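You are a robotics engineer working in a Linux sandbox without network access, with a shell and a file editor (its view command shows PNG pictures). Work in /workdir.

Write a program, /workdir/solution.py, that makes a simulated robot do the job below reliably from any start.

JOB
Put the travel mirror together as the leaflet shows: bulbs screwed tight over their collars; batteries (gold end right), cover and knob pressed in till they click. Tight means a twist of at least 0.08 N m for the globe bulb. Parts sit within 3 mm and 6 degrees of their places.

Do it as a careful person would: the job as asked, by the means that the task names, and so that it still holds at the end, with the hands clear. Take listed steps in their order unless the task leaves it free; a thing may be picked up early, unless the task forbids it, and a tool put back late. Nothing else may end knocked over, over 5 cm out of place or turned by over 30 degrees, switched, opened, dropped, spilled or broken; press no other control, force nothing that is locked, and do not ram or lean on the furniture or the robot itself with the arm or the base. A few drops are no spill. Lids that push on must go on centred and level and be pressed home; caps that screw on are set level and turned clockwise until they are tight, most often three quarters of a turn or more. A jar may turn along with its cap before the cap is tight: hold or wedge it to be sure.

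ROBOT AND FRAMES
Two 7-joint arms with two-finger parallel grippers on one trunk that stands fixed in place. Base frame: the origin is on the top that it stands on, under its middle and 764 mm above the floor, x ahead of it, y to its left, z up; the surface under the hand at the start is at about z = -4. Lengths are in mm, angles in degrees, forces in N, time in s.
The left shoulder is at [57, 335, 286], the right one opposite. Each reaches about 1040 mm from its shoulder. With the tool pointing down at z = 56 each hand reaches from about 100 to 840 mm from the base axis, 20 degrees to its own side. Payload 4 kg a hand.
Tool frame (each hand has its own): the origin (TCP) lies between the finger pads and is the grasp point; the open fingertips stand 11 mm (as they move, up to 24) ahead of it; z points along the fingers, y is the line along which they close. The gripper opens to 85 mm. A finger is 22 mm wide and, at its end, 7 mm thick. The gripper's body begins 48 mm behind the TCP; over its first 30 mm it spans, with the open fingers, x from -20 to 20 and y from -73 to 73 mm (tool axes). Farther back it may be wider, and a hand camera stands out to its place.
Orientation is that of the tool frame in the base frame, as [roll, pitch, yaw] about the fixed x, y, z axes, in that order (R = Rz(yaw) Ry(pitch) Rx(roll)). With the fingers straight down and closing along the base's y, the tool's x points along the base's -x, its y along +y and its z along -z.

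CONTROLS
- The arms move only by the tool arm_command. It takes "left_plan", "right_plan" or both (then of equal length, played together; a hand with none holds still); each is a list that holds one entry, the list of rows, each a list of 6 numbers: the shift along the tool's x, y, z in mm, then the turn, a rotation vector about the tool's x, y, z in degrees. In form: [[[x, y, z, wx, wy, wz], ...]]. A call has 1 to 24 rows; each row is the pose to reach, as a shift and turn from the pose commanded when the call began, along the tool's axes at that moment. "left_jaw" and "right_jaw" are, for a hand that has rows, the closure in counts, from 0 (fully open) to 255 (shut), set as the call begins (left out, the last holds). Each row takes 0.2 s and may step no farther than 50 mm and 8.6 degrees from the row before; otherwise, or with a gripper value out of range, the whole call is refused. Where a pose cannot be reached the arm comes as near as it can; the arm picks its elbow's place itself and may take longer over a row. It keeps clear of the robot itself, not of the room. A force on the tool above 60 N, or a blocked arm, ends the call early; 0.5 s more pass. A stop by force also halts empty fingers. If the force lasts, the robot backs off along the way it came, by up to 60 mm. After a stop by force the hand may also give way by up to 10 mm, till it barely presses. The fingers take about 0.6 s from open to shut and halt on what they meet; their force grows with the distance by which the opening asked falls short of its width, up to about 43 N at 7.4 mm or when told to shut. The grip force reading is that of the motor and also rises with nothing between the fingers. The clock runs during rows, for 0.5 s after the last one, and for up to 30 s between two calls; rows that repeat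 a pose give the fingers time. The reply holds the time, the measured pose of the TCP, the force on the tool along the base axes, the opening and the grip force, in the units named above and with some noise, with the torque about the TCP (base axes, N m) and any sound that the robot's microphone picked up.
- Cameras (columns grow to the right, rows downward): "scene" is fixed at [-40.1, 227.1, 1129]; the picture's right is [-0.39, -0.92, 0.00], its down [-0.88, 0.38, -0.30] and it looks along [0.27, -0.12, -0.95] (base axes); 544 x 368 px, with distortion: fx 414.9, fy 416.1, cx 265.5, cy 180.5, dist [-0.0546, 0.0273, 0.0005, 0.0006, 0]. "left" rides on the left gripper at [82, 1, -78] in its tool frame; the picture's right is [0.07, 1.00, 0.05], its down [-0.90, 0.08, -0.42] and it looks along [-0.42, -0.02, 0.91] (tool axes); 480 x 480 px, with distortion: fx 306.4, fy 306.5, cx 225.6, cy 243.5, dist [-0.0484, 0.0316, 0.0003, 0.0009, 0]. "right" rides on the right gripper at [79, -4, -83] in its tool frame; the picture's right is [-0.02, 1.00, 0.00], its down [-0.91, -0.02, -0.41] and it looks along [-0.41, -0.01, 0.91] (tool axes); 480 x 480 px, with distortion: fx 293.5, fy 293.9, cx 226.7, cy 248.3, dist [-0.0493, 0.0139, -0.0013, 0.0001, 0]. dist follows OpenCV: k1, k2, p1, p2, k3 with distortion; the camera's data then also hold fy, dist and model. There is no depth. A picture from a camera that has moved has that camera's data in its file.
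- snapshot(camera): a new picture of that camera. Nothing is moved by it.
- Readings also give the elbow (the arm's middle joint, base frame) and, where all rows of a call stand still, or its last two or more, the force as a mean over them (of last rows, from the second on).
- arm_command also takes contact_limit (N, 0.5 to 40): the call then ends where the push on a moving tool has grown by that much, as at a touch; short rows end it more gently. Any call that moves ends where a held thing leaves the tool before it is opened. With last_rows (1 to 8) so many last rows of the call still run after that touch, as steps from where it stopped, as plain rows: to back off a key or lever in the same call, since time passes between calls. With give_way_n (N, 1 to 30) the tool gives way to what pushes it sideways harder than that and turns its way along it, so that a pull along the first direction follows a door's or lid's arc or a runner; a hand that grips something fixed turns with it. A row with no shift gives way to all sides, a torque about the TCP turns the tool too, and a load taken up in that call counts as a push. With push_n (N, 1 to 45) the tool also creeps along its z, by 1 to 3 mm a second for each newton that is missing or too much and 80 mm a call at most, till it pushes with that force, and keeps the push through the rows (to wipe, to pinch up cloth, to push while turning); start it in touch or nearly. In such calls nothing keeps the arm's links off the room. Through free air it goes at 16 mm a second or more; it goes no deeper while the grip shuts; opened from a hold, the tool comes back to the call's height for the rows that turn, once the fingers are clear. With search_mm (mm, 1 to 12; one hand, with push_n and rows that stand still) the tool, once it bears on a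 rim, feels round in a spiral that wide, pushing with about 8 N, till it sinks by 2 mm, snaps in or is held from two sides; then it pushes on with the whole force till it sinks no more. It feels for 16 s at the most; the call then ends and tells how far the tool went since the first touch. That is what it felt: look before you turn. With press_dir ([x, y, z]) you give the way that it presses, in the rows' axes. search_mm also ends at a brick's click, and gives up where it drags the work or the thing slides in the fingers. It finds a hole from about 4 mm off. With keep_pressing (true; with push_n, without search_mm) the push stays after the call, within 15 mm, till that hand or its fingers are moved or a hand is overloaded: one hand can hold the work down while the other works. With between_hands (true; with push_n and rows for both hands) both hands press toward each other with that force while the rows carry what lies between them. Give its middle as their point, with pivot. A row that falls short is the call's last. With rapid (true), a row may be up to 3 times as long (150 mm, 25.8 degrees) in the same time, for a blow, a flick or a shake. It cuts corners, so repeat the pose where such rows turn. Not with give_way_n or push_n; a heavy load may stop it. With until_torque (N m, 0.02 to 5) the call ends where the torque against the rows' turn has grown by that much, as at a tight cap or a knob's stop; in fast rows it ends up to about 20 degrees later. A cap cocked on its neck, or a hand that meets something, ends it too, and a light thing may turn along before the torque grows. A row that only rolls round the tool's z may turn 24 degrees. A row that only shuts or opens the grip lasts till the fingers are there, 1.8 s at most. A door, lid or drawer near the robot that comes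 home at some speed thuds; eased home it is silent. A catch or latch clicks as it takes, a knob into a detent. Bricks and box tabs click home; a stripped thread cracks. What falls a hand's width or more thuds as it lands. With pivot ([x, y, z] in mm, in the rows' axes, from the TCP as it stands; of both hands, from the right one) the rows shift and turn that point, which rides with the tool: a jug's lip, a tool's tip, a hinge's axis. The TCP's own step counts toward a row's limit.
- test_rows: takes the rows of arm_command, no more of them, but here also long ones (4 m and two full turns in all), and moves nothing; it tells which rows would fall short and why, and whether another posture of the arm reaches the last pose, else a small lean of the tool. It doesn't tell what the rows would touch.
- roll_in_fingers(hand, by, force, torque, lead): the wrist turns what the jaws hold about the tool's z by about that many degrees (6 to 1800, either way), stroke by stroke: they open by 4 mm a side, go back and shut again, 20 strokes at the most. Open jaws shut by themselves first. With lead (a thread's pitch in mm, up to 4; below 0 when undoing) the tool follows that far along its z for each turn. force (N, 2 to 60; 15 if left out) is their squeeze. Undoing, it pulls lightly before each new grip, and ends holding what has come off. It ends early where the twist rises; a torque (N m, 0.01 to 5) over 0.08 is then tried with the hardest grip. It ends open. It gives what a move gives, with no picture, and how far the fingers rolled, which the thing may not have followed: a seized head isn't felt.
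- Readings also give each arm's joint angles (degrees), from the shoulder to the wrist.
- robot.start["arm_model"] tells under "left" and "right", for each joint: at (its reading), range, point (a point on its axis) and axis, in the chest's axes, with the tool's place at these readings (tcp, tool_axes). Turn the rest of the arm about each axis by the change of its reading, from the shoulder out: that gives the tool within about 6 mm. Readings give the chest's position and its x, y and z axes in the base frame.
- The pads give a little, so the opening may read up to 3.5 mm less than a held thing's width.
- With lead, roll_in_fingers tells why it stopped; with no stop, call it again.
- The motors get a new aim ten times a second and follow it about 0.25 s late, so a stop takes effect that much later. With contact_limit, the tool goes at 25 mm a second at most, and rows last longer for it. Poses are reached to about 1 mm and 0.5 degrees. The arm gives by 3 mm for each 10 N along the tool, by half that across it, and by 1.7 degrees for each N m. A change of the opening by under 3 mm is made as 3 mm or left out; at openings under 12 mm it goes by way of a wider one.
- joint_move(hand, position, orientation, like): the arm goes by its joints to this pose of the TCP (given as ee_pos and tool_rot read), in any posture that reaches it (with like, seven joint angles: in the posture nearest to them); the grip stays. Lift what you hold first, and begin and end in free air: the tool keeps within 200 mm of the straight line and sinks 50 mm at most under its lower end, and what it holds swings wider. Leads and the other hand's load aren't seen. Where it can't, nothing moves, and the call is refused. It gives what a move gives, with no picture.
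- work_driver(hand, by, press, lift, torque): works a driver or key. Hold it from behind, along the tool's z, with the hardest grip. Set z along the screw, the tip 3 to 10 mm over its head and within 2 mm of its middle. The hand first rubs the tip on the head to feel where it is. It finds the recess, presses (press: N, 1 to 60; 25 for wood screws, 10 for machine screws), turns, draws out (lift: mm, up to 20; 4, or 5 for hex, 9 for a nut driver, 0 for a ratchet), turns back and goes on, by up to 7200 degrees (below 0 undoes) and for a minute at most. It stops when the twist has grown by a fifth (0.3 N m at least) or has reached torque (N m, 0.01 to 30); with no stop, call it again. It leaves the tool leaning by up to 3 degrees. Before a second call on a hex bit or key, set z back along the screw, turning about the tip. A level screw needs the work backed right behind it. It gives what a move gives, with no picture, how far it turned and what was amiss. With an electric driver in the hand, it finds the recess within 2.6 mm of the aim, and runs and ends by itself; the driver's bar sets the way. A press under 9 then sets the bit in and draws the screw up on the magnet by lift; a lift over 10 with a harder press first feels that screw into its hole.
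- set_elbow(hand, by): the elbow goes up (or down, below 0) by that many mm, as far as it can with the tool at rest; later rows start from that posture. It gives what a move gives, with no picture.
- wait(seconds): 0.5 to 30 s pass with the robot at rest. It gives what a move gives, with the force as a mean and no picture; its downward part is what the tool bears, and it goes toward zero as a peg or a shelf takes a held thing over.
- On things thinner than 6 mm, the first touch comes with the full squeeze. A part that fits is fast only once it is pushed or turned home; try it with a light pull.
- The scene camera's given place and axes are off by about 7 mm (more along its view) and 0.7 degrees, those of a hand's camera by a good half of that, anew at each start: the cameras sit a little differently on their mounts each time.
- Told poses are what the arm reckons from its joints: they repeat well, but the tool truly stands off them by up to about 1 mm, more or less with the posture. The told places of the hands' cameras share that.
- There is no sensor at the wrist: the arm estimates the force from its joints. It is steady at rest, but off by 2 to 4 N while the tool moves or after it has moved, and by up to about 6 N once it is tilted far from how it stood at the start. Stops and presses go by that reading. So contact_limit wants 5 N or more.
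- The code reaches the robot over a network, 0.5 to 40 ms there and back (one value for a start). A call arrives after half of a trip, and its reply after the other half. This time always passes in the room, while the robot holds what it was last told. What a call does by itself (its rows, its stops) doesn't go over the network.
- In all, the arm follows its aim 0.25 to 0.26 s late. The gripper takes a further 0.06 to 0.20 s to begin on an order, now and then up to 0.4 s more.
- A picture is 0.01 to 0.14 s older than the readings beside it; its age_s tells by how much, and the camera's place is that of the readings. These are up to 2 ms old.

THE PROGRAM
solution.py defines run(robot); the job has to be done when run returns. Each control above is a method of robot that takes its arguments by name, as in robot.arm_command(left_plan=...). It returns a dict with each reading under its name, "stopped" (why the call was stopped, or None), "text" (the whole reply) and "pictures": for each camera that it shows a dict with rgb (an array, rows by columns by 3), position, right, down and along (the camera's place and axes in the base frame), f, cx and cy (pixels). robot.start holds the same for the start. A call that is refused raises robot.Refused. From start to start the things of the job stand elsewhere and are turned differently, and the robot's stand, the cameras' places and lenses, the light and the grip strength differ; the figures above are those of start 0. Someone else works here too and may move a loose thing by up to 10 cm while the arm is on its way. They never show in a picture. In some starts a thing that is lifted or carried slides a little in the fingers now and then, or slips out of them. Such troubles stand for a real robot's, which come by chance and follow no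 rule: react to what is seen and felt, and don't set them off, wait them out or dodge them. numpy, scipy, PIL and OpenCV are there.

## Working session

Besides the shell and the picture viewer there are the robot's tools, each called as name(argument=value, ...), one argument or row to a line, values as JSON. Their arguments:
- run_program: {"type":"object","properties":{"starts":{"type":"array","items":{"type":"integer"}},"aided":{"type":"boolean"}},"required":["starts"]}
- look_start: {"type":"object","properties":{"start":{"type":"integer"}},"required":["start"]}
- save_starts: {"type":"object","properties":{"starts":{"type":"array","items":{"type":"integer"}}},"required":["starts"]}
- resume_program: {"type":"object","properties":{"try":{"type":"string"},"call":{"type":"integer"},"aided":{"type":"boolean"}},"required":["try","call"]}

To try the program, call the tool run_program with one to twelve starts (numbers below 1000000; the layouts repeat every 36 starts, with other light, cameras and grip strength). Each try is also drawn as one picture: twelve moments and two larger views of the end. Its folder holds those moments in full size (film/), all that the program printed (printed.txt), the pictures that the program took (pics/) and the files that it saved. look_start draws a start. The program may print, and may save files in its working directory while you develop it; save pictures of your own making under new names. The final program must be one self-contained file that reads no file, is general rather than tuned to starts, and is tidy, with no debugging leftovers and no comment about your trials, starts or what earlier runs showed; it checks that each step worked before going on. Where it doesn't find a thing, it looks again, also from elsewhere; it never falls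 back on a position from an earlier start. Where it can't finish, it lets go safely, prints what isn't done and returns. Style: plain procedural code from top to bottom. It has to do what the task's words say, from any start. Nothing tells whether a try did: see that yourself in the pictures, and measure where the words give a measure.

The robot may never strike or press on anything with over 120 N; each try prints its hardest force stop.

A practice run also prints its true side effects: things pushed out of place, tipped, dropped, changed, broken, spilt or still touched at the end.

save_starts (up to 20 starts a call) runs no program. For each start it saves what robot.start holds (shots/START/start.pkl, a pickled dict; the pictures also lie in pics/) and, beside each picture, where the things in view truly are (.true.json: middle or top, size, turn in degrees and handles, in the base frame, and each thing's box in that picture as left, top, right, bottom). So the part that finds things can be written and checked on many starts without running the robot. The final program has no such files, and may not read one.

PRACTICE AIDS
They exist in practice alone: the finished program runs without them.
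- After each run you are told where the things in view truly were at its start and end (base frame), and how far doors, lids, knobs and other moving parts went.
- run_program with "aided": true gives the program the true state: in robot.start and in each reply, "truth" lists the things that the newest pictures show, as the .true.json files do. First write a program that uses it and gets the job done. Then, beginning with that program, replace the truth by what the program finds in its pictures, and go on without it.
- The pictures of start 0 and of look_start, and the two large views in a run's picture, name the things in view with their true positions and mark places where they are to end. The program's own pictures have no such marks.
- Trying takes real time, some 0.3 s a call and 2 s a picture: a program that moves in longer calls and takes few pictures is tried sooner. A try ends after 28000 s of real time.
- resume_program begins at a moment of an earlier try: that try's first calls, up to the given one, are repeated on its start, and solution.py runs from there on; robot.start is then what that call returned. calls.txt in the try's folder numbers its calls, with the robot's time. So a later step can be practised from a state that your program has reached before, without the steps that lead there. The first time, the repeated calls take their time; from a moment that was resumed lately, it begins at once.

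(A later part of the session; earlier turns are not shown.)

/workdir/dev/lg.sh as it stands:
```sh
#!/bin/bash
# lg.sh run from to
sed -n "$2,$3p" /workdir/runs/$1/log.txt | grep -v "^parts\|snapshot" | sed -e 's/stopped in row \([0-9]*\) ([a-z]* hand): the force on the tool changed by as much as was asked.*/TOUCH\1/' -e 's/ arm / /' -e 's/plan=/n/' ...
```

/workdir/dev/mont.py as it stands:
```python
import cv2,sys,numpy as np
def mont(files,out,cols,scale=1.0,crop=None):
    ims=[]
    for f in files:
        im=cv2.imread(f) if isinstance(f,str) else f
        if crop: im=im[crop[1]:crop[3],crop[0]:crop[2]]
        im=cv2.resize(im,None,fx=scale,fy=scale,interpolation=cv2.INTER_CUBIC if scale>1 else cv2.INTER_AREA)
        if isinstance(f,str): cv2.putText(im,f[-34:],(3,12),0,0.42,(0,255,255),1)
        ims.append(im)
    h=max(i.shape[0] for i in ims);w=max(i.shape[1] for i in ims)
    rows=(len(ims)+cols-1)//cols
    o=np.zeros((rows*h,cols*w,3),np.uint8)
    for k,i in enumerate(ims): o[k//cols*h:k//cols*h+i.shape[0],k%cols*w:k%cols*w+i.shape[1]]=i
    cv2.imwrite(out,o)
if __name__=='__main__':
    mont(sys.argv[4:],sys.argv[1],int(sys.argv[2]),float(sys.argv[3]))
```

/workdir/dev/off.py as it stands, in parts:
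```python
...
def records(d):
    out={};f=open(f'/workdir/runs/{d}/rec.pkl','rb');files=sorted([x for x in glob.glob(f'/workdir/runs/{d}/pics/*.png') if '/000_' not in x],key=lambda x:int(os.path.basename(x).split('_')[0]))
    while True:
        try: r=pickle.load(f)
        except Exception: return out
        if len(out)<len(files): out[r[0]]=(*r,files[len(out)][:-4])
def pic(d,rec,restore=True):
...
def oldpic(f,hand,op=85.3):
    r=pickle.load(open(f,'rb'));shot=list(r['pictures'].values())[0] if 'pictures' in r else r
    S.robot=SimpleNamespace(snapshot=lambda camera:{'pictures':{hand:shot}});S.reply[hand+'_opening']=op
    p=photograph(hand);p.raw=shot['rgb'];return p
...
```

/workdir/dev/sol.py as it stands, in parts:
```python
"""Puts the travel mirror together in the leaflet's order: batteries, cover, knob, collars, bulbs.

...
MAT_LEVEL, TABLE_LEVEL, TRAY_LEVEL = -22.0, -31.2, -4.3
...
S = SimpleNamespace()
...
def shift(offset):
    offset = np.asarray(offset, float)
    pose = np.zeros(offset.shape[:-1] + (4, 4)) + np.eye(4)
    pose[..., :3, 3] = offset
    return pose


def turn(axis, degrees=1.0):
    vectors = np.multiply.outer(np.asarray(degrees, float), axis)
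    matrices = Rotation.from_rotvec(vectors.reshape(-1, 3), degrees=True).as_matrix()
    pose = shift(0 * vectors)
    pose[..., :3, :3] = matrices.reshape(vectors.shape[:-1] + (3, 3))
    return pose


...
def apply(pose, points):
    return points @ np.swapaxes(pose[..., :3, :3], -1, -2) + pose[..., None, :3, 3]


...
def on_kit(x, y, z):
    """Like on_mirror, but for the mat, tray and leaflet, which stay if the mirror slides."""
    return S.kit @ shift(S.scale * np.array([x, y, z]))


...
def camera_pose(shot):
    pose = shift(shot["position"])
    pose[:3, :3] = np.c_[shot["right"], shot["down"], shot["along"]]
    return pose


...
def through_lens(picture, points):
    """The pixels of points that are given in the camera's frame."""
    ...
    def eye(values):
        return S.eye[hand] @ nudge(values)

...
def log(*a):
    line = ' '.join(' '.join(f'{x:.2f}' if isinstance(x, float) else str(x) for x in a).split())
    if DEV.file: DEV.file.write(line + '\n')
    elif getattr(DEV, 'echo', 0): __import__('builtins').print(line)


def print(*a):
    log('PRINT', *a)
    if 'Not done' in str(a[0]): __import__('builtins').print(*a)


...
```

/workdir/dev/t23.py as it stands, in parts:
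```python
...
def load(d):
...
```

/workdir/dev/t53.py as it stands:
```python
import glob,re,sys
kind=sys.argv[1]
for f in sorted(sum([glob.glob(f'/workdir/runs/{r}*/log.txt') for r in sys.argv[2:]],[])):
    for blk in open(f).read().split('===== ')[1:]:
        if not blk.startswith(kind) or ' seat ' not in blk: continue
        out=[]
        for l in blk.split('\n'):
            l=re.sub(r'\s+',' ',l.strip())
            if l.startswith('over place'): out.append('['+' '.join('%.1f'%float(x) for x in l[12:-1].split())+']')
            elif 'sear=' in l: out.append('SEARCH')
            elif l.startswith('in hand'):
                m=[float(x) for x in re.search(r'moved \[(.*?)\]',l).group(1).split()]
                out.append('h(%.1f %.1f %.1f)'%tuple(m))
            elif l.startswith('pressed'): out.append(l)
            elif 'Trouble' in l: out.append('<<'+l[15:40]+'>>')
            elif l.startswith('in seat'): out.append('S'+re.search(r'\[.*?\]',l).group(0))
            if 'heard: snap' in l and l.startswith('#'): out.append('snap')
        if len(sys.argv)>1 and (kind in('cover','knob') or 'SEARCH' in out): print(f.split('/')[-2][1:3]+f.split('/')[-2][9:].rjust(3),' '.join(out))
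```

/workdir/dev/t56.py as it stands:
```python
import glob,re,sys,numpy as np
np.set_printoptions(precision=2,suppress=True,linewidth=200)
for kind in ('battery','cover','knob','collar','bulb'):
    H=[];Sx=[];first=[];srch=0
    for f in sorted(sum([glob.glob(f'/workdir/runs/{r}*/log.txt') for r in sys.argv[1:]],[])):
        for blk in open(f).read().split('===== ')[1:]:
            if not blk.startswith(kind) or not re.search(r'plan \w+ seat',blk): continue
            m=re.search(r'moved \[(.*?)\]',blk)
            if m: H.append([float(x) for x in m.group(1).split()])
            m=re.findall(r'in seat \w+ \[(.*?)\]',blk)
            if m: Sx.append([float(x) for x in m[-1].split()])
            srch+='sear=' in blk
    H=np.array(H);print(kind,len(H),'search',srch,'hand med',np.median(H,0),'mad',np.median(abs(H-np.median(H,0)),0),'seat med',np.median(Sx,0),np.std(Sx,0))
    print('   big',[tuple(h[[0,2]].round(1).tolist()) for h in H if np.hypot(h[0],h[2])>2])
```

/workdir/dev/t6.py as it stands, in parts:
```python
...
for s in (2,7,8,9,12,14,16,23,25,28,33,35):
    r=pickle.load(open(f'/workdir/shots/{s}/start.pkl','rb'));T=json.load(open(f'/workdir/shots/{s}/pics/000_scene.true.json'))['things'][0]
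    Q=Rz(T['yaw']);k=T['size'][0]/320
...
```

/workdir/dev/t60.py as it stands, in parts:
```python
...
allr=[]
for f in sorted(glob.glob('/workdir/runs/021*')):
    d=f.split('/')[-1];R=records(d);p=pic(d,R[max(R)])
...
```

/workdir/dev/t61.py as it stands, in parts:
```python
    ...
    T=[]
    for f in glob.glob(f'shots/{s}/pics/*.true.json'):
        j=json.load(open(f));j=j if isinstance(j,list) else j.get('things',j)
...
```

```bash
cd /workdir; F='grep -v ^#.*n1.p'; dev/lg.sh 025_start29 668 700 230 | $F | cut -c1-260; echo; dev/lg.sh 025_start29 1042 1050 220 | $F; echo; dev/lg.sh 025_start34 996 1004 220 | $F; python3 dev/t53.py cover 025 | sed 's/ S\[.*//'; python3 dev/t56.py 025
```

```text
tray [ 0.35 -0.74 0.01 0.1 0.05] [1.]
#513 t791 l n12,jaw=0 p [364.4, 479.1, 148.8] F [ 0 0 -2] Tz 0.03 op 85.1/0 j [ 10 21 29 119 7 46 48]
direction 90.00 90.00 0.99
measured bulb [349.12 501.28 22.7 ] 90.00 [0.82 0.94] TRUE err [-0.9 0.6 -0.3] tilt 90
plan bulb tray left cost 16.76 lean 30.00 w 37.66 [317.97 430.44 41.11]
#516 t797 l n24,jaw=76 p [343.8, 505.5, 140.4] F [ 0 -1 0] Tz 0.07 op 60.0/0 j [-21 28 52 129 -58 64 -29]
#517 t798 l n3,jaw=76 p [344.0, 504.8, 79.1] F [-1 -1 -1] Tz 0.13 op 60.0/0 j [-27 38 46 132 -70 60 -16]
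last look [-0.32 -0.15 -0.34] 0.00 [0.84 0.92 0.71] TRUE err [-1.3 0.5 -0.5] tilt 90
#519 t801 l n2,cont=9,jaw=112 p [343.9, 504.3, 33.5] F [-2 0 -1] Tz 0.19 op 47.9/0 j [-30 46 41 133 -78 59 -6]
#520 t803 l n2,jaw=255 p [343.8, 504.3, 33.4] F [-1 0 -1] Tz 0.18 op 37.2/34 j [-30 46 41 133 -78 59 -6]
#521 t804 l n1,cont=12 p [343.8, 504.3, 53.6] F [-1 0 0] Tz 0.05 op 37.2/34 j [-29 42 43 133 -74 60 -10]
#523 t809 l n24 p [363.4, 484.5, 101.6] F [ 0 2 -2] Tz 0.12 op 37.2/34 j [ -3 19 32 145 -107 13 159]
#524 t811 l n24 p [379.6, 484.9, 103.6] F [0 0 0] Tz -0.02 op 37.2/34 j [ 36 38 79 145 -95 34 175] left hand out of reach, approached as far as the arm can: row 5 (row 5: joint 4, 7 at its end (1 is at the shoulder); short by 1.0 
PRINT Trouble: the left stopped: out of reach
#525 t812 l n1,cont=8 p [380.2, 484.8, 128.7] F [ 0 2 -2] Tz -0.13 op 37.2/35 j [ 39 30 79 143 -82 26 163]
#527 t817 l n17 p [347.4, 580.0, 80.4] F [-2 -1 -1] Tz -0.19 op 37.2/35 j [ 24 74 92 114 -56 69 46]
#528 t820 set l by=228.3 p [347.3, 580.4, 80.9] F [ 0 0 -2] Tz 0.07 op 37.2/35 j [ -1 38 32 113 6 41 -16]
in hand [ 0.34 0. 12.37] moved [-0.39 0.04 0.24] [ 0. -0. 0.] 1.01 1
#530 t821 l n3 p [347.8, 580.5, 51.8] F [-1 1 -1] Tz 0.03 op 37.2/34 j [ -2 42 31 114 5 37 -17]
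#531 t822 l n1,cont=7 p [348.5, 581.0, 26.0] F [0 0 3] Tz 0.01 op 37.2/35 j [ -3 46 30 114 4 33 -17]
over place [ 0.51 0.32 -0.1 ]
#532 t824 l n2,jaw=116 p [348.3, 581.0, 26.4] F [-2 1 0] Tz 0.00 op 46.0/0 j [ -3 46 30 114 4 33 -17]
#533 t825 l n3 p [348.0, 581.0, 75.1] F [-1 -1 -1] Tz -0.22 op 46.4/0 j [ -2 39 32 113 6 40 -16]
===== bulb [434.81 442.72 22.7 ] -> [-126. -37. 37.2]
#535 t828 l n9,jaw=0 p [388.8, 425.2, 139.5] F [ 0 1 -1] Tz -0.02 op 85.1/0 j [ 6 11 21 138 0 13 -14]
direction 90.00 102.00 0.99

#804 test left hand would fall short: row 16 (row 16: joint 4 at its end (1 is at the shoulder); short by 12.0 mm and 0.0 degrees; another posture of the reaches the last pose)
#805 test left hand would fall short: row 14 (row 14: joint 4 at its end (1 is at the shoulder); short by 11.0 mm and 0.0 degrees; another posture of the reaches the last pose)
#806 test left hand would fall short: row 14 (row 14: joint 4 at its end (1 is at the shoulder); short by 11.0 mm and 0.0 degrees; another posture of the reaches the last pose)
#807 test left hand would fall short: row 14 (row 14: joint 4 at its end (1 is at the shoulder); short by 11.0 mm and 0.0 degrees; another posture of the reaches the last pose)
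#808 t1280 l n6 p [345.7, 585.2, 301.2] F [-1 0 -2] Tz 0.06 op 36.5/34 j [ 3 16 58 96 -14 76 28]
#809 t1283 joi l posi=[387.8, 623.2, 345.0],like=[-41.8, 17.6, 0.0, 78.3, -0.0, 84.1, 0.0],orie=[180.0, 0.0, 41.8] p [387.7, 623.3, 345.2] F [-1 0 -1] Tz -0.07 op 36.5/35 j [-41 18 1 78 0 84 0]
#810 test left hand would fall short: row 15 (row 15: joint 4, 7 at its end (1 is at the shoulder); short by 35.0 mm and 0.0 degrees; another posture of the reaches the last pose)
#811 test left hand would fall short: row 15 (row 15: joint 4, 7 at its end (1 is at the shoulder); short by 35.0 mm and 0.0 degrees; another posture of the reaches the last pose)
#812 test left hand would fall short: row 15 (row 15: joint 4, 7 at its end (1 is at the shoulder); short by 35.0 mm and 0.0 degrees; another posture of the reaches the last pose)

#779 t1276 r n7,jaw=0 p [382.2, 441.2, 114.6] F [-1 0 1] Tz -0.01 op 85.3/0 j [ 49 79 -46 21 10 63 127]
direction 90.00 158.42 0.95
tray [-0.44 -0.39 -0. 0.09 -0.08] [1.]
#782 test right hand would fall short: row 13, 14 (row 13: the would meet the other arm; short by 7.0 mm and 7.0 degrees; no clear posture reaches the last pose from here; it does with the tool turned by [10.0, 9.0, 7.0]
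#783 test right hand would fall short: row 13, 14 (row 13: the would meet the other arm; short by 20.0 mm and 6.0 degrees; no clear posture reaches the last pose from here; it does with the tool turned by [10.0, 9.0, 7.0
#784 test right hand would fall short: row 13, 14 (row 13: the would meet the other arm; short by 14.0 mm and 8.0 degrees; no clear posture reaches the last pose from here; it does with the tool turned by [10.0, 9.0, 7.0
25 21 h(-0.5 -0.6 -0.6) [0.4 0.1 10.8] SEARCH [-0.8 -0.5 2.8] [-0.6 -0.5 2.8] snap pressed 0.03 -1.57 snap
25 22 h(0.5 -0.0 -0.0) [0.4 0.4 0.4] snap [0.3 1.0 -0.5]
25 24 h(0.5 0.0 1.0) [1.1 -1.1 8.4] SEARCH [0.1 -0.4 1.1] snap [0.1 -0.1 -1.0]
25 26 h(-0.4 -0.3 0.1) [-0.2 0.7 3.6] SEARCH [0.3 -0.4 -0.4] snap [-0.0 -0.6 -1.8]
25 27 h(2.3 -0.2 -0.6) [1.1 0.8 9.8] SEARCH [-0.8 -1.6 4.0] [-0.8 -1.3 3.9] pressed 3.72 2.62 <<the cover did not click>>
25 27 h(0.4 -0.2 0.1) [0.1 0.3 7.6] SEARCH [-0.9 0.0 -2.2] [-0.8 0.3 -2.4] snap pressed -0.17 -1.97 snap
25 29 h(0.7 0.0 -0.2) [-0.2 -0.9 1.0] [-0.1 -0.9 0.9] snap pressed 0.48 -1.22 snap
25 30 h(0.1 -0.1 0.9) [-0.6 0.1 8.8] SEARCH [0.6 -0.4 -0.3] snap [0.7 -0.1 -1.3]
25 32 h(0.3 -0.0 0.2) [1.0 0.6 8.5] SEARCH [0.5 0.1 1.1] [0.9 0.4 -0.3] snap pressed 0.66 -1.14 snap
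25 34 h(-0.1 -0.5 -0.7) [0.6 -0.2 3.5] SEARCH [0.9 -1.1 2.4] [1.0 -1.1 2.0] snap pressed 0.11 0.11 snap
25 35 h(1.6 0.5 0.9) [-0.4 -0.3 8.5] SEARCH [0.2 0.1 3.4] [0.4 0.4 3.2] snap pressed 4.89 -0.81 snap
25 38 h(1.0 -0.1 1.7) [-0.3 0.3 7.5] SEARCH [-0.8 0.1 -1.1] [-0.7 -0.3 -1.3] snap pressed -0.04 -1.44 snap
battery 44 search 0 hand med [ 0.04 -0.02 -0.03] mad [0.27 0.03 0.14] seat med [0.2  0.08 0.29] [1.13 0.28 0.4 ]
   big []
cover 12 search 10 hand med [ 0.44 -0.12  0.11] mad [0.41 0.13 0.72] seat med [ 0.36  0.26 -0.42] [0.32 0.25 0.71]
   big [(2.3, -0.6)]
knob 12 search 0 hand med [ 0.39  0.   -0.04] mad [0.36 0.02 0.24] seat med [-0.27  0.73  1.33] [0.39 0.18 0.41]
   big []
collar 72 search 27 hand med [ 0.04 -0.01  0.1 ] mad [0.31 0.04 0.24] seat med [-0.06  0.14  0.17] [0.53 0.42 0.49]
   big []
bulb 72 search 0 hand med [-0.18  0.02  0.39] mad [0.48 0.07 0.45] seat med [-0.05  0.04  0.86] [0.6  0.44 0.59]
   big [(-0.6, 2.8), (-2.4, 1.8), (-1.5, 2.4), (-1.6, 1.7), (-1.9, 1.5), (-1.4, 2.4)]
```

```bash
cd /workdir; export OMP_NUM_THREADS=1; cat > dev/t63.py <<'E'
from off import *
out=[]
for s in sorted(map(int,os.listdir('shots'))):
    j=json.load(open(f'shots/{s}/pics/000_scene.true.json'));j=j if isinstance(j,list) else j.get('things',j)
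    L=[t for t in j if t['name']=='leaflet']
    if not L: continue
    L=L[0];shot=json.load(open(f'shots/{s}/pics/000_scene.json'));rgb=cv2.imread(f'shots/{s}/pics/000_scene.png')
    p=SimpleNamespace(distortion=np.array(shot.get('dist',[0]*5),float),focal=np.array([shot['f'],shot.get('fy',shot['f'])]),centre=np.array([shot['cx'],shot['cy']]))
    F=shift(L['centre'])@turn(Z,L['yaw']);w,dp,h=L['size']
    u,v=np.meshgrid(np.linspace(-.5,.5,168),np.linspace(1,0,120))
    P=np.stack([u*w,-dp/2+v*h/np.tan(np.radians(60)),-h/2+v*h],-1)
    px=through_lens(p,apply(inv(camera_pose(shot))@F,P.reshape(-1,3))).reshape(120,168,2).astype(np.float32)
    im=cv2.remap(rgb,px[...,0],px[...,1],cv2.INTER_CUBIC);out.append((s,im))
best={}
for s,im in out:
    g=cv2.cvtColor(im,cv2.COLOR_BGR2GRAY).astype(np.float32);q=np.percentile(cv2.blur(abs(g-cv2.blur(g,(7,7))),(35,35)),10)
    if q>best.get(s%36,(0,))[0]: best[s%36]=(q,s,im)
ims=[]
for k in sorted(best):
    _,s,im=best[k];im=cv2.resize(im,(224,160),interpolation=cv2.INTER_CUBIC);cv2.putText(im,str(s),(100,12),0,.45,(0,0,255));ims.append(im)
ims+=[ims[0]*0]*(-len(ims)%6)
cv2.imwrite('v/a.png',np.vstack([np.hstack(ims[i:i+6]) for i in range(0,len(ims),6)]));print(len(out),len(best))
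E
python3 dev/t63.py
```

```text
Traceback (most recent call last):
  File "/workdir/dev/t63.py", line 21, in <module>
    ims+=[ims[0]*0]*(-len(ims)%6)
          ~~~^^^
IndexError: list index out of range
```

View /workdir/v/a.png

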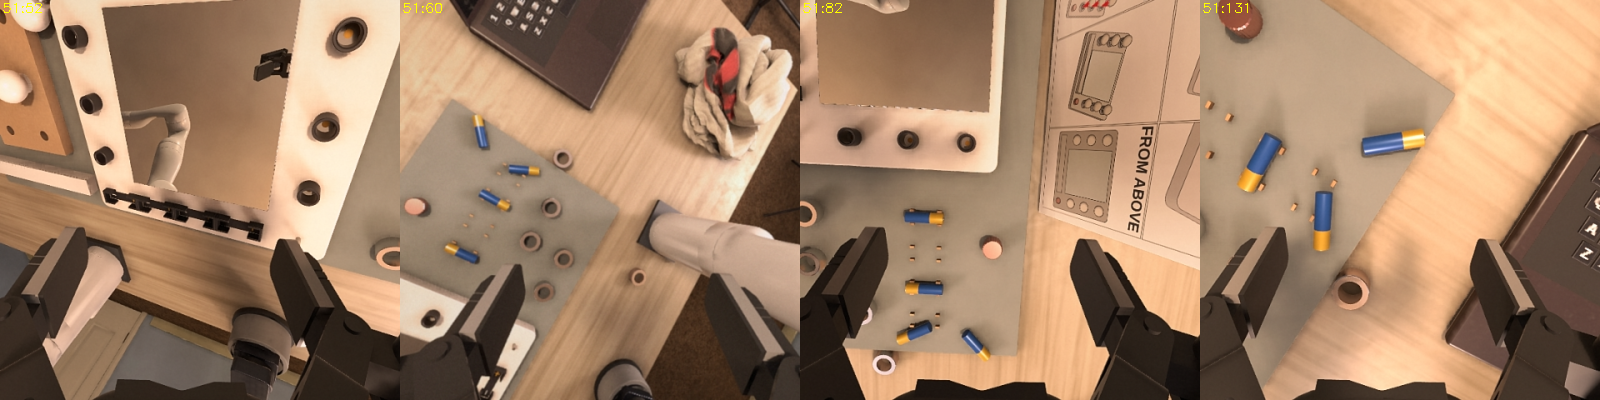

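```bash
cd /workdir; export OMP_NUM_THREADS=1; rm v/a.png; cat > dev/t63.py <<'E'
from off import *
ims=[]
for f in sorted(glob.glob('runs/021*')+glob.glob('runs/025*')):
    d=f.split('/')[-1];R=records(d);pic(d,R[max(R)]);kit,scale,eye=S.kit,S.scale,dict(S.eye)
    F=on_kit(0,0,TABLE_LEVEL)@shift(192*Y)@turn(X,60)
    u,v=np.meshgrid(np.linspace(-210,210,256),np.linspace(300,0,180));P=apply(F,np.stack([u,v,0*u],-1).reshape(-1,3))
    stack=[]
    for n,r in list(R.items())[::2]:
        if r[1]=='scene': continue
        shot=json.load(open(r[-1]+'.json'));cam=camera_pose(shot)@eye[r[1]];q=apply(inv(cam),P)
        if (inv(F)@cam)[2,3]<150: continue
        p=SimpleNamespace(distortion=np.array(shot.get('dist',[0]*5),float),focal=np.array([shot['f'],shot.get('fy',shot['f'])]),centre=np.array([shot['cx'],shot['cy']]))
        px=through_lens(p,q).astype(np.float32);ok=(q[:,2]>norm(q[:,:2],axis=1)/1.3)&(px>3).all(1)&(px[:,0]<476)&((px[:,1]<270)|(abs(px[:,0]-240)<90)&(px[:,1]<400)&(r[2]['reply'][r[1]+'_opening']>80))
        if ok.mean()<.08: continue
        px=px.reshape(180,256,2);im=cv2.remap(cv2.imread(r[-1]+'.png'),px[...,0],px[...,1],cv2.INTER_LINEAR).astype(np.float32)
        im*=230/np.percentile(im.reshape(-1,3)[ok],80,axis=0);stack.append((ok.mean(),ok.reshape(180,256),im))
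    out=np.zeros((180,256,3),np.float32)
    for _,ok,im in sorted(stack,key=lambda s:s[0]): out[ok]=im[ok]
    out=out.clip(0,255).astype(np.uint8);cv2.putText(out,d[9:],(150,14),0,.5,(0,0,255));ims.append(out)
cv2.imwrite('v/a.png',np.vstack([np.hstack(ims[i:i+6]) for i in range(0,len(ims),6)]))
E
python3 dev/t63.py
```

```text
(no output)
```

View /workdir/v/a.png

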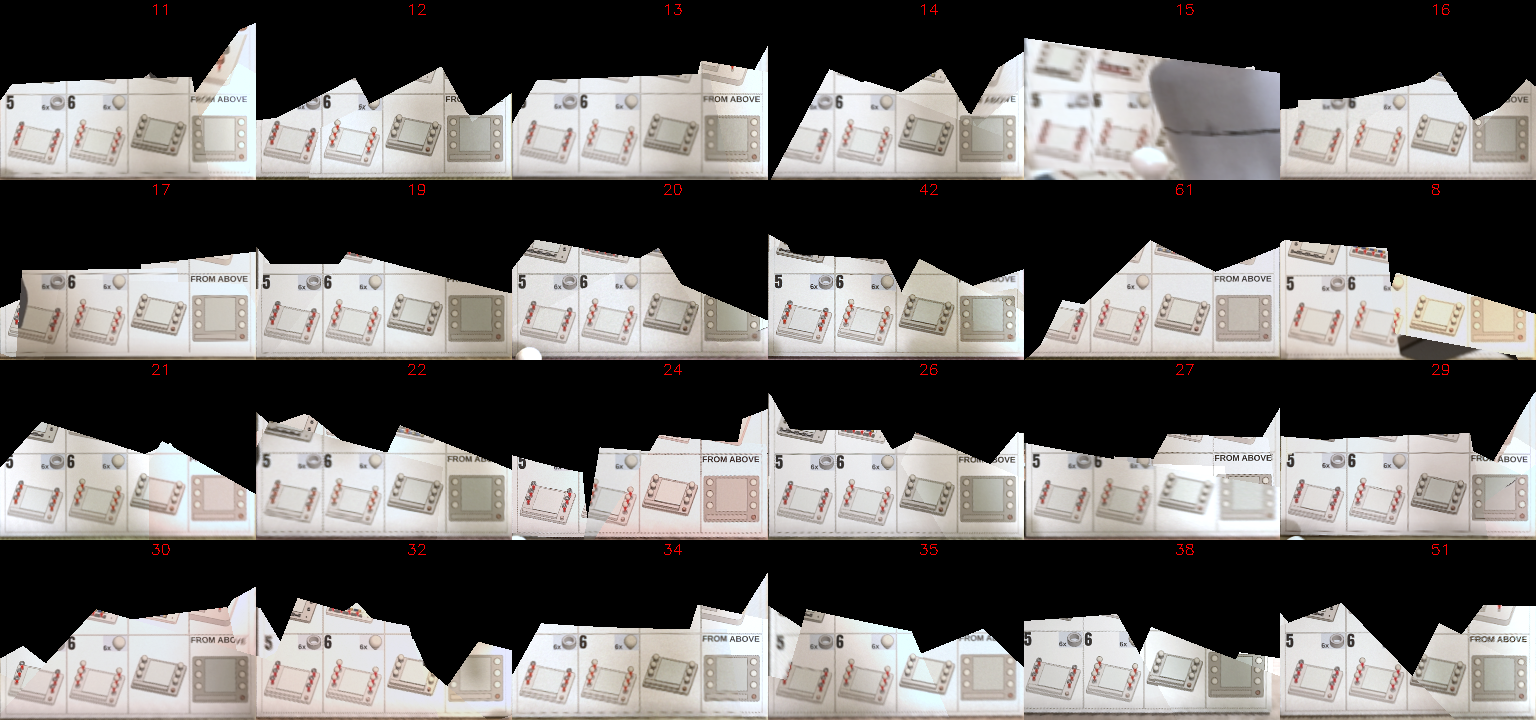

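```bash
cd /workdir; export OMP_NUM_THREADS=1; rm v/a.png; cat > dev/t64.py <<'E'
from off import *
out=[]
for s in sorted(map(int,os.listdir('shots'))):
    T=[]
    for f in glob.glob(f'shots/{s}/pics/*.true.json'):
        j=json.load(open(f));T+=j if isinstance(j,list) else j.get('things',j)
    m=[t for t in T if t['name']=='travel mirror'][0]
    shot=json.load(open(f'shots/{s}/pics/000_scene.json'));rgb=cv2.imread(f'shots/{s}/pics/000_scene.png')
    p=SimpleNamespace(distortion=np.array(shot.get('dist',[0]*5),float),focal=np.array([shot['f'],shot.get('fy',shot['f'])]),centre=np.array([shot['cx'],shot['cy']]))
    F=shift(m['centre'])@turn(Z,m['yaw'])@shift([0,192,-27])@turn(X,60)
    u,v=np.meshgrid(np.linspace(-210,210,256),np.linspace(290,135,96));P=apply(F,np.stack([u,v,0*u],-1).reshape(-1,3))
    px=through_lens(p,apply(inv(camera_pose(shot)),P)).reshape(96,256,2).astype(np.float32)
    im=cv2.remap(rgb,px[...,0],px[...,1],cv2.INTER_CUBIC);out.append((s,im))
best={}
for s,im in out:
    g=cv2.cvtColor(im,cv2.COLOR_BGR2GRAY).astype(np.float32);q=np.percentile(cv2.blur(abs(g-cv2.blur(g,(7,7))),(45,45))[:,64:],10)+1e-3
    if q>best.get(s%36,(0,))[0]: best[s%36]=(q,s,im)
ims=[]
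for k in sorted(best):
    _,s,im=best[k];cv2.putText(im,str(s),(10,40),0,.45,(0,0,255));ims.append(im)
cv2.imwrite('v/a.png',np.vstack([np.hstack(ims[i:i+6]) for i in range(0,len(ims),6)]));print(len(out),len(best))
E
python3 dev/t64.py
```

```text
102 36
```

View /workdir/v/a.png

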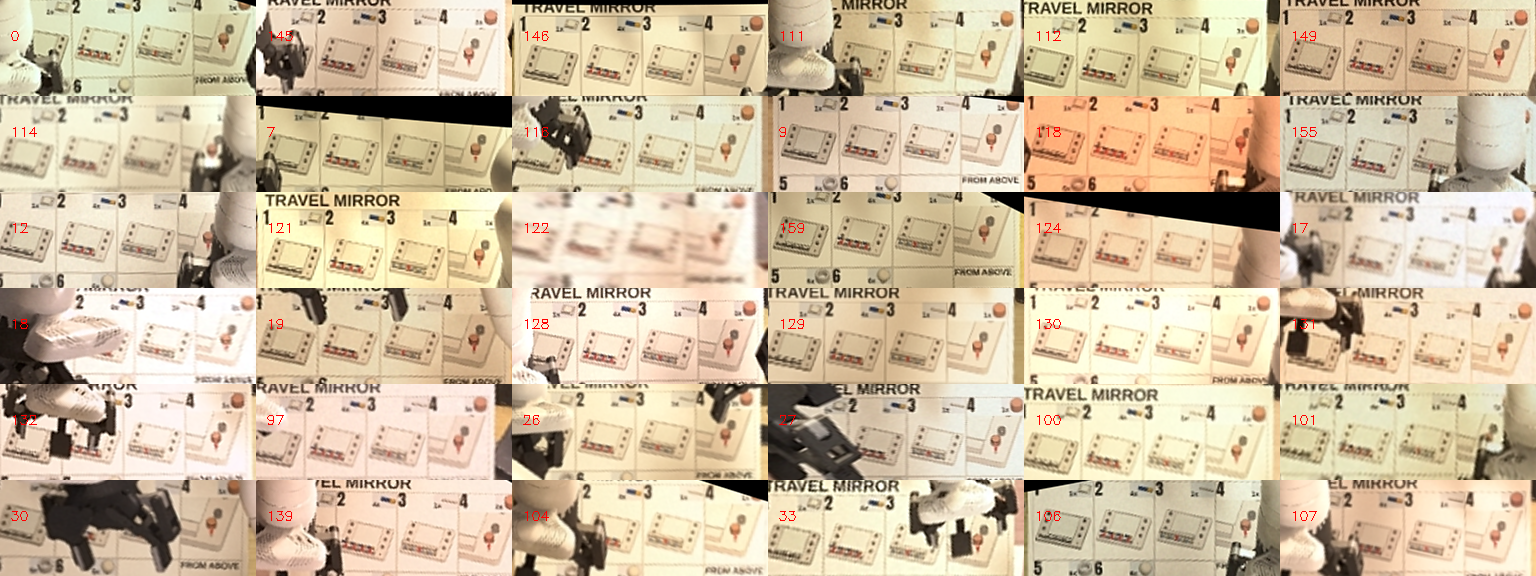

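```bash
cd /workdir; export OMP_NUM_THREADS=1; cat > dev/t65.py <<'E'
from off import *
out=[]
for s in sorted(map(int,os.listdir('shots'))):
  for cam in ('right','left'):
    j=json.load(open(f'shots/{s}/pics/000_{cam}.true.json'));T=j if isinstance(j,list) else j.get('things',j)
    rgb=cv2.GaussianBlur(cv2.imread(f'shots/{s}/pics/000_{cam}.png')[...,::-1].astype(np.float32),(0,0),.7)
    bl=np.log((rgb[...,2]+15)/(rgb[...,0]+15));v=[]
    for t in T:
        if t['name']=='battery':
            k=[k for k in t if 'box' in k][0];l,tp,r,b=[int(x) for x in t[k]]
            a=bl[max(tp,0):b,max(l,0):r]
            if a.size>60 and np.ptp(a)>.8: v.append(np.percentile(a,88))
    if len(v)>1: out.append((round(float(np.median(v)),2),s,cam[0],round(float(np.median(bl)),2)))
print(len(out),sorted(out)[:14],np.median([o[0] for o in out]))
E
python3 dev/t65.py; sed -n '88,260p' dev/src/50_mirror.py
```

```text
def calibrate(hand, pictures):
    """Fits the mirror's pose and scale together with how the camera sits on the hand."""
    pads = [(np.array([[-11, y, -20], [-11, y, 11], [8, y, 11]]), -1, True) for y in (-42.65, 42.65)]

    def eye(values):
        return S.eye[hand] @ nudge(values)

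    def mirror(values):
        return S.mirror @ shift(values[6:9]) @ turn(Z, values[9])

    def mirror_view(k, picture):
        def placing(values):
            arm_error, size = shift(values[11 + 3 * k:14 + 3 * k]), np.diag([*[S.scale + values[10]] * 3, 1])
            return inv(picture.told @ eye(values)) @ arm_error @ mirror(values) @ size
        return picture, mirror_shape(False), placing

    def pad_views(offset):
        wholes = [SimpleNamespace(**{**vars(picture), "clear": np.ones_like(picture.clear)}) for picture in pictures]
        return [(whole, pads, lambda values: inv(S.mount[hand] @ eye(values) @ offset)) for whole in wholes]

    views = [mirror_view(k, picture) for k, picture in enumerate(pictures)]
    spreads = np.r_[[4] * 3, [0.5] * 3, [10] * 3, 3, 0.04, [0.3] * 3 * len(pictures)]
    values, shares = fit(views, spreads, (14, 11, 9, 7, 5, 3))
    log("calibrate", hand, values[:11], values[-1], shares)  #dev
    if np.median(shares) < 0.6:
        return False
    S.eye[hand], S.mirror, S.scale = eye(values), mirror(values), S.scale + values[10]
    # Seen from above, a higher camera looks like a lower mirror: the finger pads tell them apart.
    offsets = shift(np.outer(np.arange(-16, 17, 2), [0, -0.17, 1]))
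    offset = max(offsets, key=lambda offset: fit(pad_views(offset), [1, 1, 0.02, 0.01, 0.01, 0.01], (5, 3, 2))[1].sum())
    S.eye[hand], S.mirror = S.eye[hand] @ offset, raised(S.mirror, -offset[2, 3])
    values, shares = fit(views + pad_views(np.eye(4)), spreads, (6, 4, 3, 2, 2))
    log("calibrate", hand, float(offset[2, 3]), values[:11], values[-1], shares)  #dev
    S.eye[hand], S.mirror, S.scale = eye(values), mirror(values), S.scale + values[10]
    S.kit = S.tray = S.mirror
    log("mirror", spot(S.mirror), float(atan2(S.mirror[1, 0], S.mirror[0, 0])), float(S.scale * 320))  #dev
    return shares[:len(views)].min() > 0.75 and np.median(shares[len(views):]) > 0.4


def settle_on_mirror(picture, guess, height_spread):
    """The mirror's pose near a rough guess, and the share of its outline that the picture confirms."""
    def mirror(values):
        return guess @ shift(values[:3]) @ turn(Z, values[3])

    view = picture, mirror_shape(True), lambda values: inv(viewpoint(picture)) @ scaled(mirror(values))
    values, shares = fit([view], [10, 10, height_spread, 3], (12, 9, 6, 4, 3))
    log("settle", values, shares)  #dev
    return mirror(values), shares[0]


def set_mirror(pose):
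    S.mirror = pose
    for part in S.parts:
        if part.seat:
            part.pose = raised(on_mirror(*part.seat), part.proud)


def follow_mirror(picture, seat):
    """Refines the mirror's pose near a seat. False if the picture doesn't show it where expected."""
    picture = without(picture, [part for part in S.parts if part.seat and part.kind in ("cover", "knob", "bulb")])
    to_camera, start, pivot = inv(viewpoint(picture)), S.mirror, shift(S.scale * np.array(seat))

    def mirror(values):
        return start @ pivot @ shift(values[:3]) @ turn(Z, values[3]) @ inv(pivot)

    for with_frame, spreads, reaches in ((True, [2, 2, 0.3, 0.5], (9, 6, 4, 3)), (False, [0.5, 0.5, 0.15, 0.1], (3, 2, 2))):
        view = picture, mirror_shape(with_frame), lambda values: to_camera @ scaled(mirror(values))
        values, shares = fit([view], spreads, reaches)
        log("  follow", values, shares)  #dev
        if with_frame and shares[0] < 0.5:
            return False
        start = mirror(values)
    set_mirror(start)
    return True


def find_mirror_again():
    picture = look_at(spot(S.mirror), 380, S.working)
    pose, share = settle_on_mirror(picture, S.mirror, 0.3)
    if share < 0.7:
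        pose, share = settle_on_mirror(picture, mirror_guesses(picture, spot(S.mirror), 300, 3)[0], 0.3)
    if share < 0.5:
        raise RuntimeError("the mirror is not where it was")
    set_mirror(pose)


def follow_tray(picture):
    """Refines the tray's pose from the holes that the picture shows."""
    shape = [(circle(7.5, TRAY_LEVEL, hole), -1, False) for hole in TRAY_HOLES]
    to_camera, pivot = inv(viewpoint(picture)), shift(S.scale * np.r_[np.mean(TRAY_HOLES, 0), 0])

    def tray(values):
        return S.tray @ pivot @ shift(values[:3]) @ turn(Z, values[3]) @ inv(pivot)

    picture = without(picture, loose("bulb"))
    values, shares = fit([(picture, shape, lambda values: to_camera @ scaled(tray(values)))], [2, 2, 0.1, 1], (8, 5, 3, 2))
    log("  tray", values, shares)  #dev
    if shares[0] > 0.6:
        S.tray = tray(values)


def map_space(pictures):
    """Maps the tall things beside the mat: the space that pictures show as dark, or that lies far off unseen."""
    cell = 12
    axes = [np.arange(low, high, cell) for low, high in ((-300, 1100), (-1100, 1100), (0, 420))]
    cells = np.stack(np.meshgrid(*axes, indexing="ij"), -1).astype(float)
    possible = likely = cells[..., 2] < 280
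    if S.kit is not None:
        x, y, z = np.moveaxis(apply(inv(scaled(S.kit)), cells), -1, 0)
        possible, likely = (abs(x) > 350) & (y > MAT[2]) & (z < 235), abs(x) > (520 if pictures else 0)
    for picture in pictures:
        points, colours, seen = ground_view(picture, 0)
        table = np.median(colours[seen & (inside(MAT, S.kit, points) > -90)].max(1))
        dark = picture.clear * (picture.rgb.max(2) < 0.66 * table)
        for operation, size in ((cv2.MORPH_CLOSE, 15), (cv2.MORPH_OPEN, 7)):
            dark = cv2.morphologyEx(dark, operation, np.ones((size, size), np.uint8))
        _, labels, stats, _ = cv2.connectedComponentsWithStats(dark)
        light = ((labels == 0) | (stats[labels, cv2.CC_STAT_AREA] < 2000)).astype(np.uint8)
        local = apply(inv(viewpoint(picture)), cells[possible])
        pixels = through_lens(picture, local)
        margin = sample(cv2.distanceTransform(light, cv2.DIST_L2, 5), pixels) * local[:, 2] / picture.focal[0]
        likely[possible] |= is_clear(picture, pixels)
        possible[possible] = (margin < cell / 2) | ~is_clear(picture, pixels)
    bodies = label(possible & likely)[0]
    log("bodies", np.sort(np.bincount(bodies.ravel()))[::-1][1:7])  #dev
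    taken = (bodies > 0) & (np.bincount(bodies.ravel())[bodies] > 500)
    room = cell * (distance_transform_edt(~taken) - distance_transform_edt(taken) + taken)
    S.unknown = RegularGridInterpolator(axes, room, bounds_error=False, fill_value=100)


def find_mirror(x, y):
    """Looks down on that place from high above, and then straight at what seems to be the mirror."""
    guess = shift([x, y, 26])
    for span, half in ((490, 420), (430, 150)):
        picture = look_at(spot(guess), span)
        guess = mirror_guesses(picture, spot(guess), half, 3)[0]
    pose, share = settle_on_mirror(picture, guess, 10)
    if share < 0.5 or is_clear(picture, project(picture, apply(scaled(pose), rectangle(*FRAME, 0)))).mean() < 0.7:
        raise RuntimeError("the mirror is not there")
    S.kit = S.tray = S.mirror = pose


def measure_mirror():
    """Lets each hand look at the mirror from several sides, and sets all cameras right by it."""
    for hand in sorted(HANDS, key=lambda hand: hand != S.working):
        for span in (300, 350, 270):
            shots = []
            for roll in (-100, 100, 0):
                shots.append(look_at(spot(on_mirror(0, -10, 0)), span, hand, roll, [shot.told for shot in shots]))
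            if all(shot.camera == hand for shot in shots) and calibrate(hand, shots):
                break
        else:
            raise RuntimeError(f"the {hand} camera does not show the mirror clearly")
    view = S.overview, mirror_shape(True), lambda values: inv(S.overview.told @ nudge(values)) @ scaled(S.mirror)
    S.eye["scene"] = nudge(fit([view], [7, 7, 10, 0.7, 0.7, 0.7], (12, 9, 6, 4, 3, 2))[0])


def survey():
    """Looks over each half of the mat: from high up for tall things, then closer for the parts."""
    def look_over(pictures, side, places, span):
        for x, y in places:
            attempt(lambda: pictures.append(look_at(spot(on_kit(side * x, y, MAT_LEVEL)), span)))
        map_space(high + low)

    high, low = [], []
    for side in sorted((-1, 1), key=lambda side: norm(spot(on_kit(side, 0, 0)) - S.shoulder[S.working])):
        look_over(high, side, [(470, -70), (540, 90), (470, 260)], 460)
        look_over(low, side, [(390, 120), (390, -180), (130, -215), (130, 130)], 340)
    dump("survey", pictures=high + low, space=S.unknown)  #dev
    for picture in low:
        scan(picture)

Traceback (most recent call last):
  File "/workdir/dev/t65.py", line 10, in <module>
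    k=[k for k in t if 'box' in k][0];l,tp,r,b=[int(x) for x in t[k]]
      ~~~~~~~~~~~~~~~~~~~~~~~~~~~~^^^
IndexError: list index out of range
```

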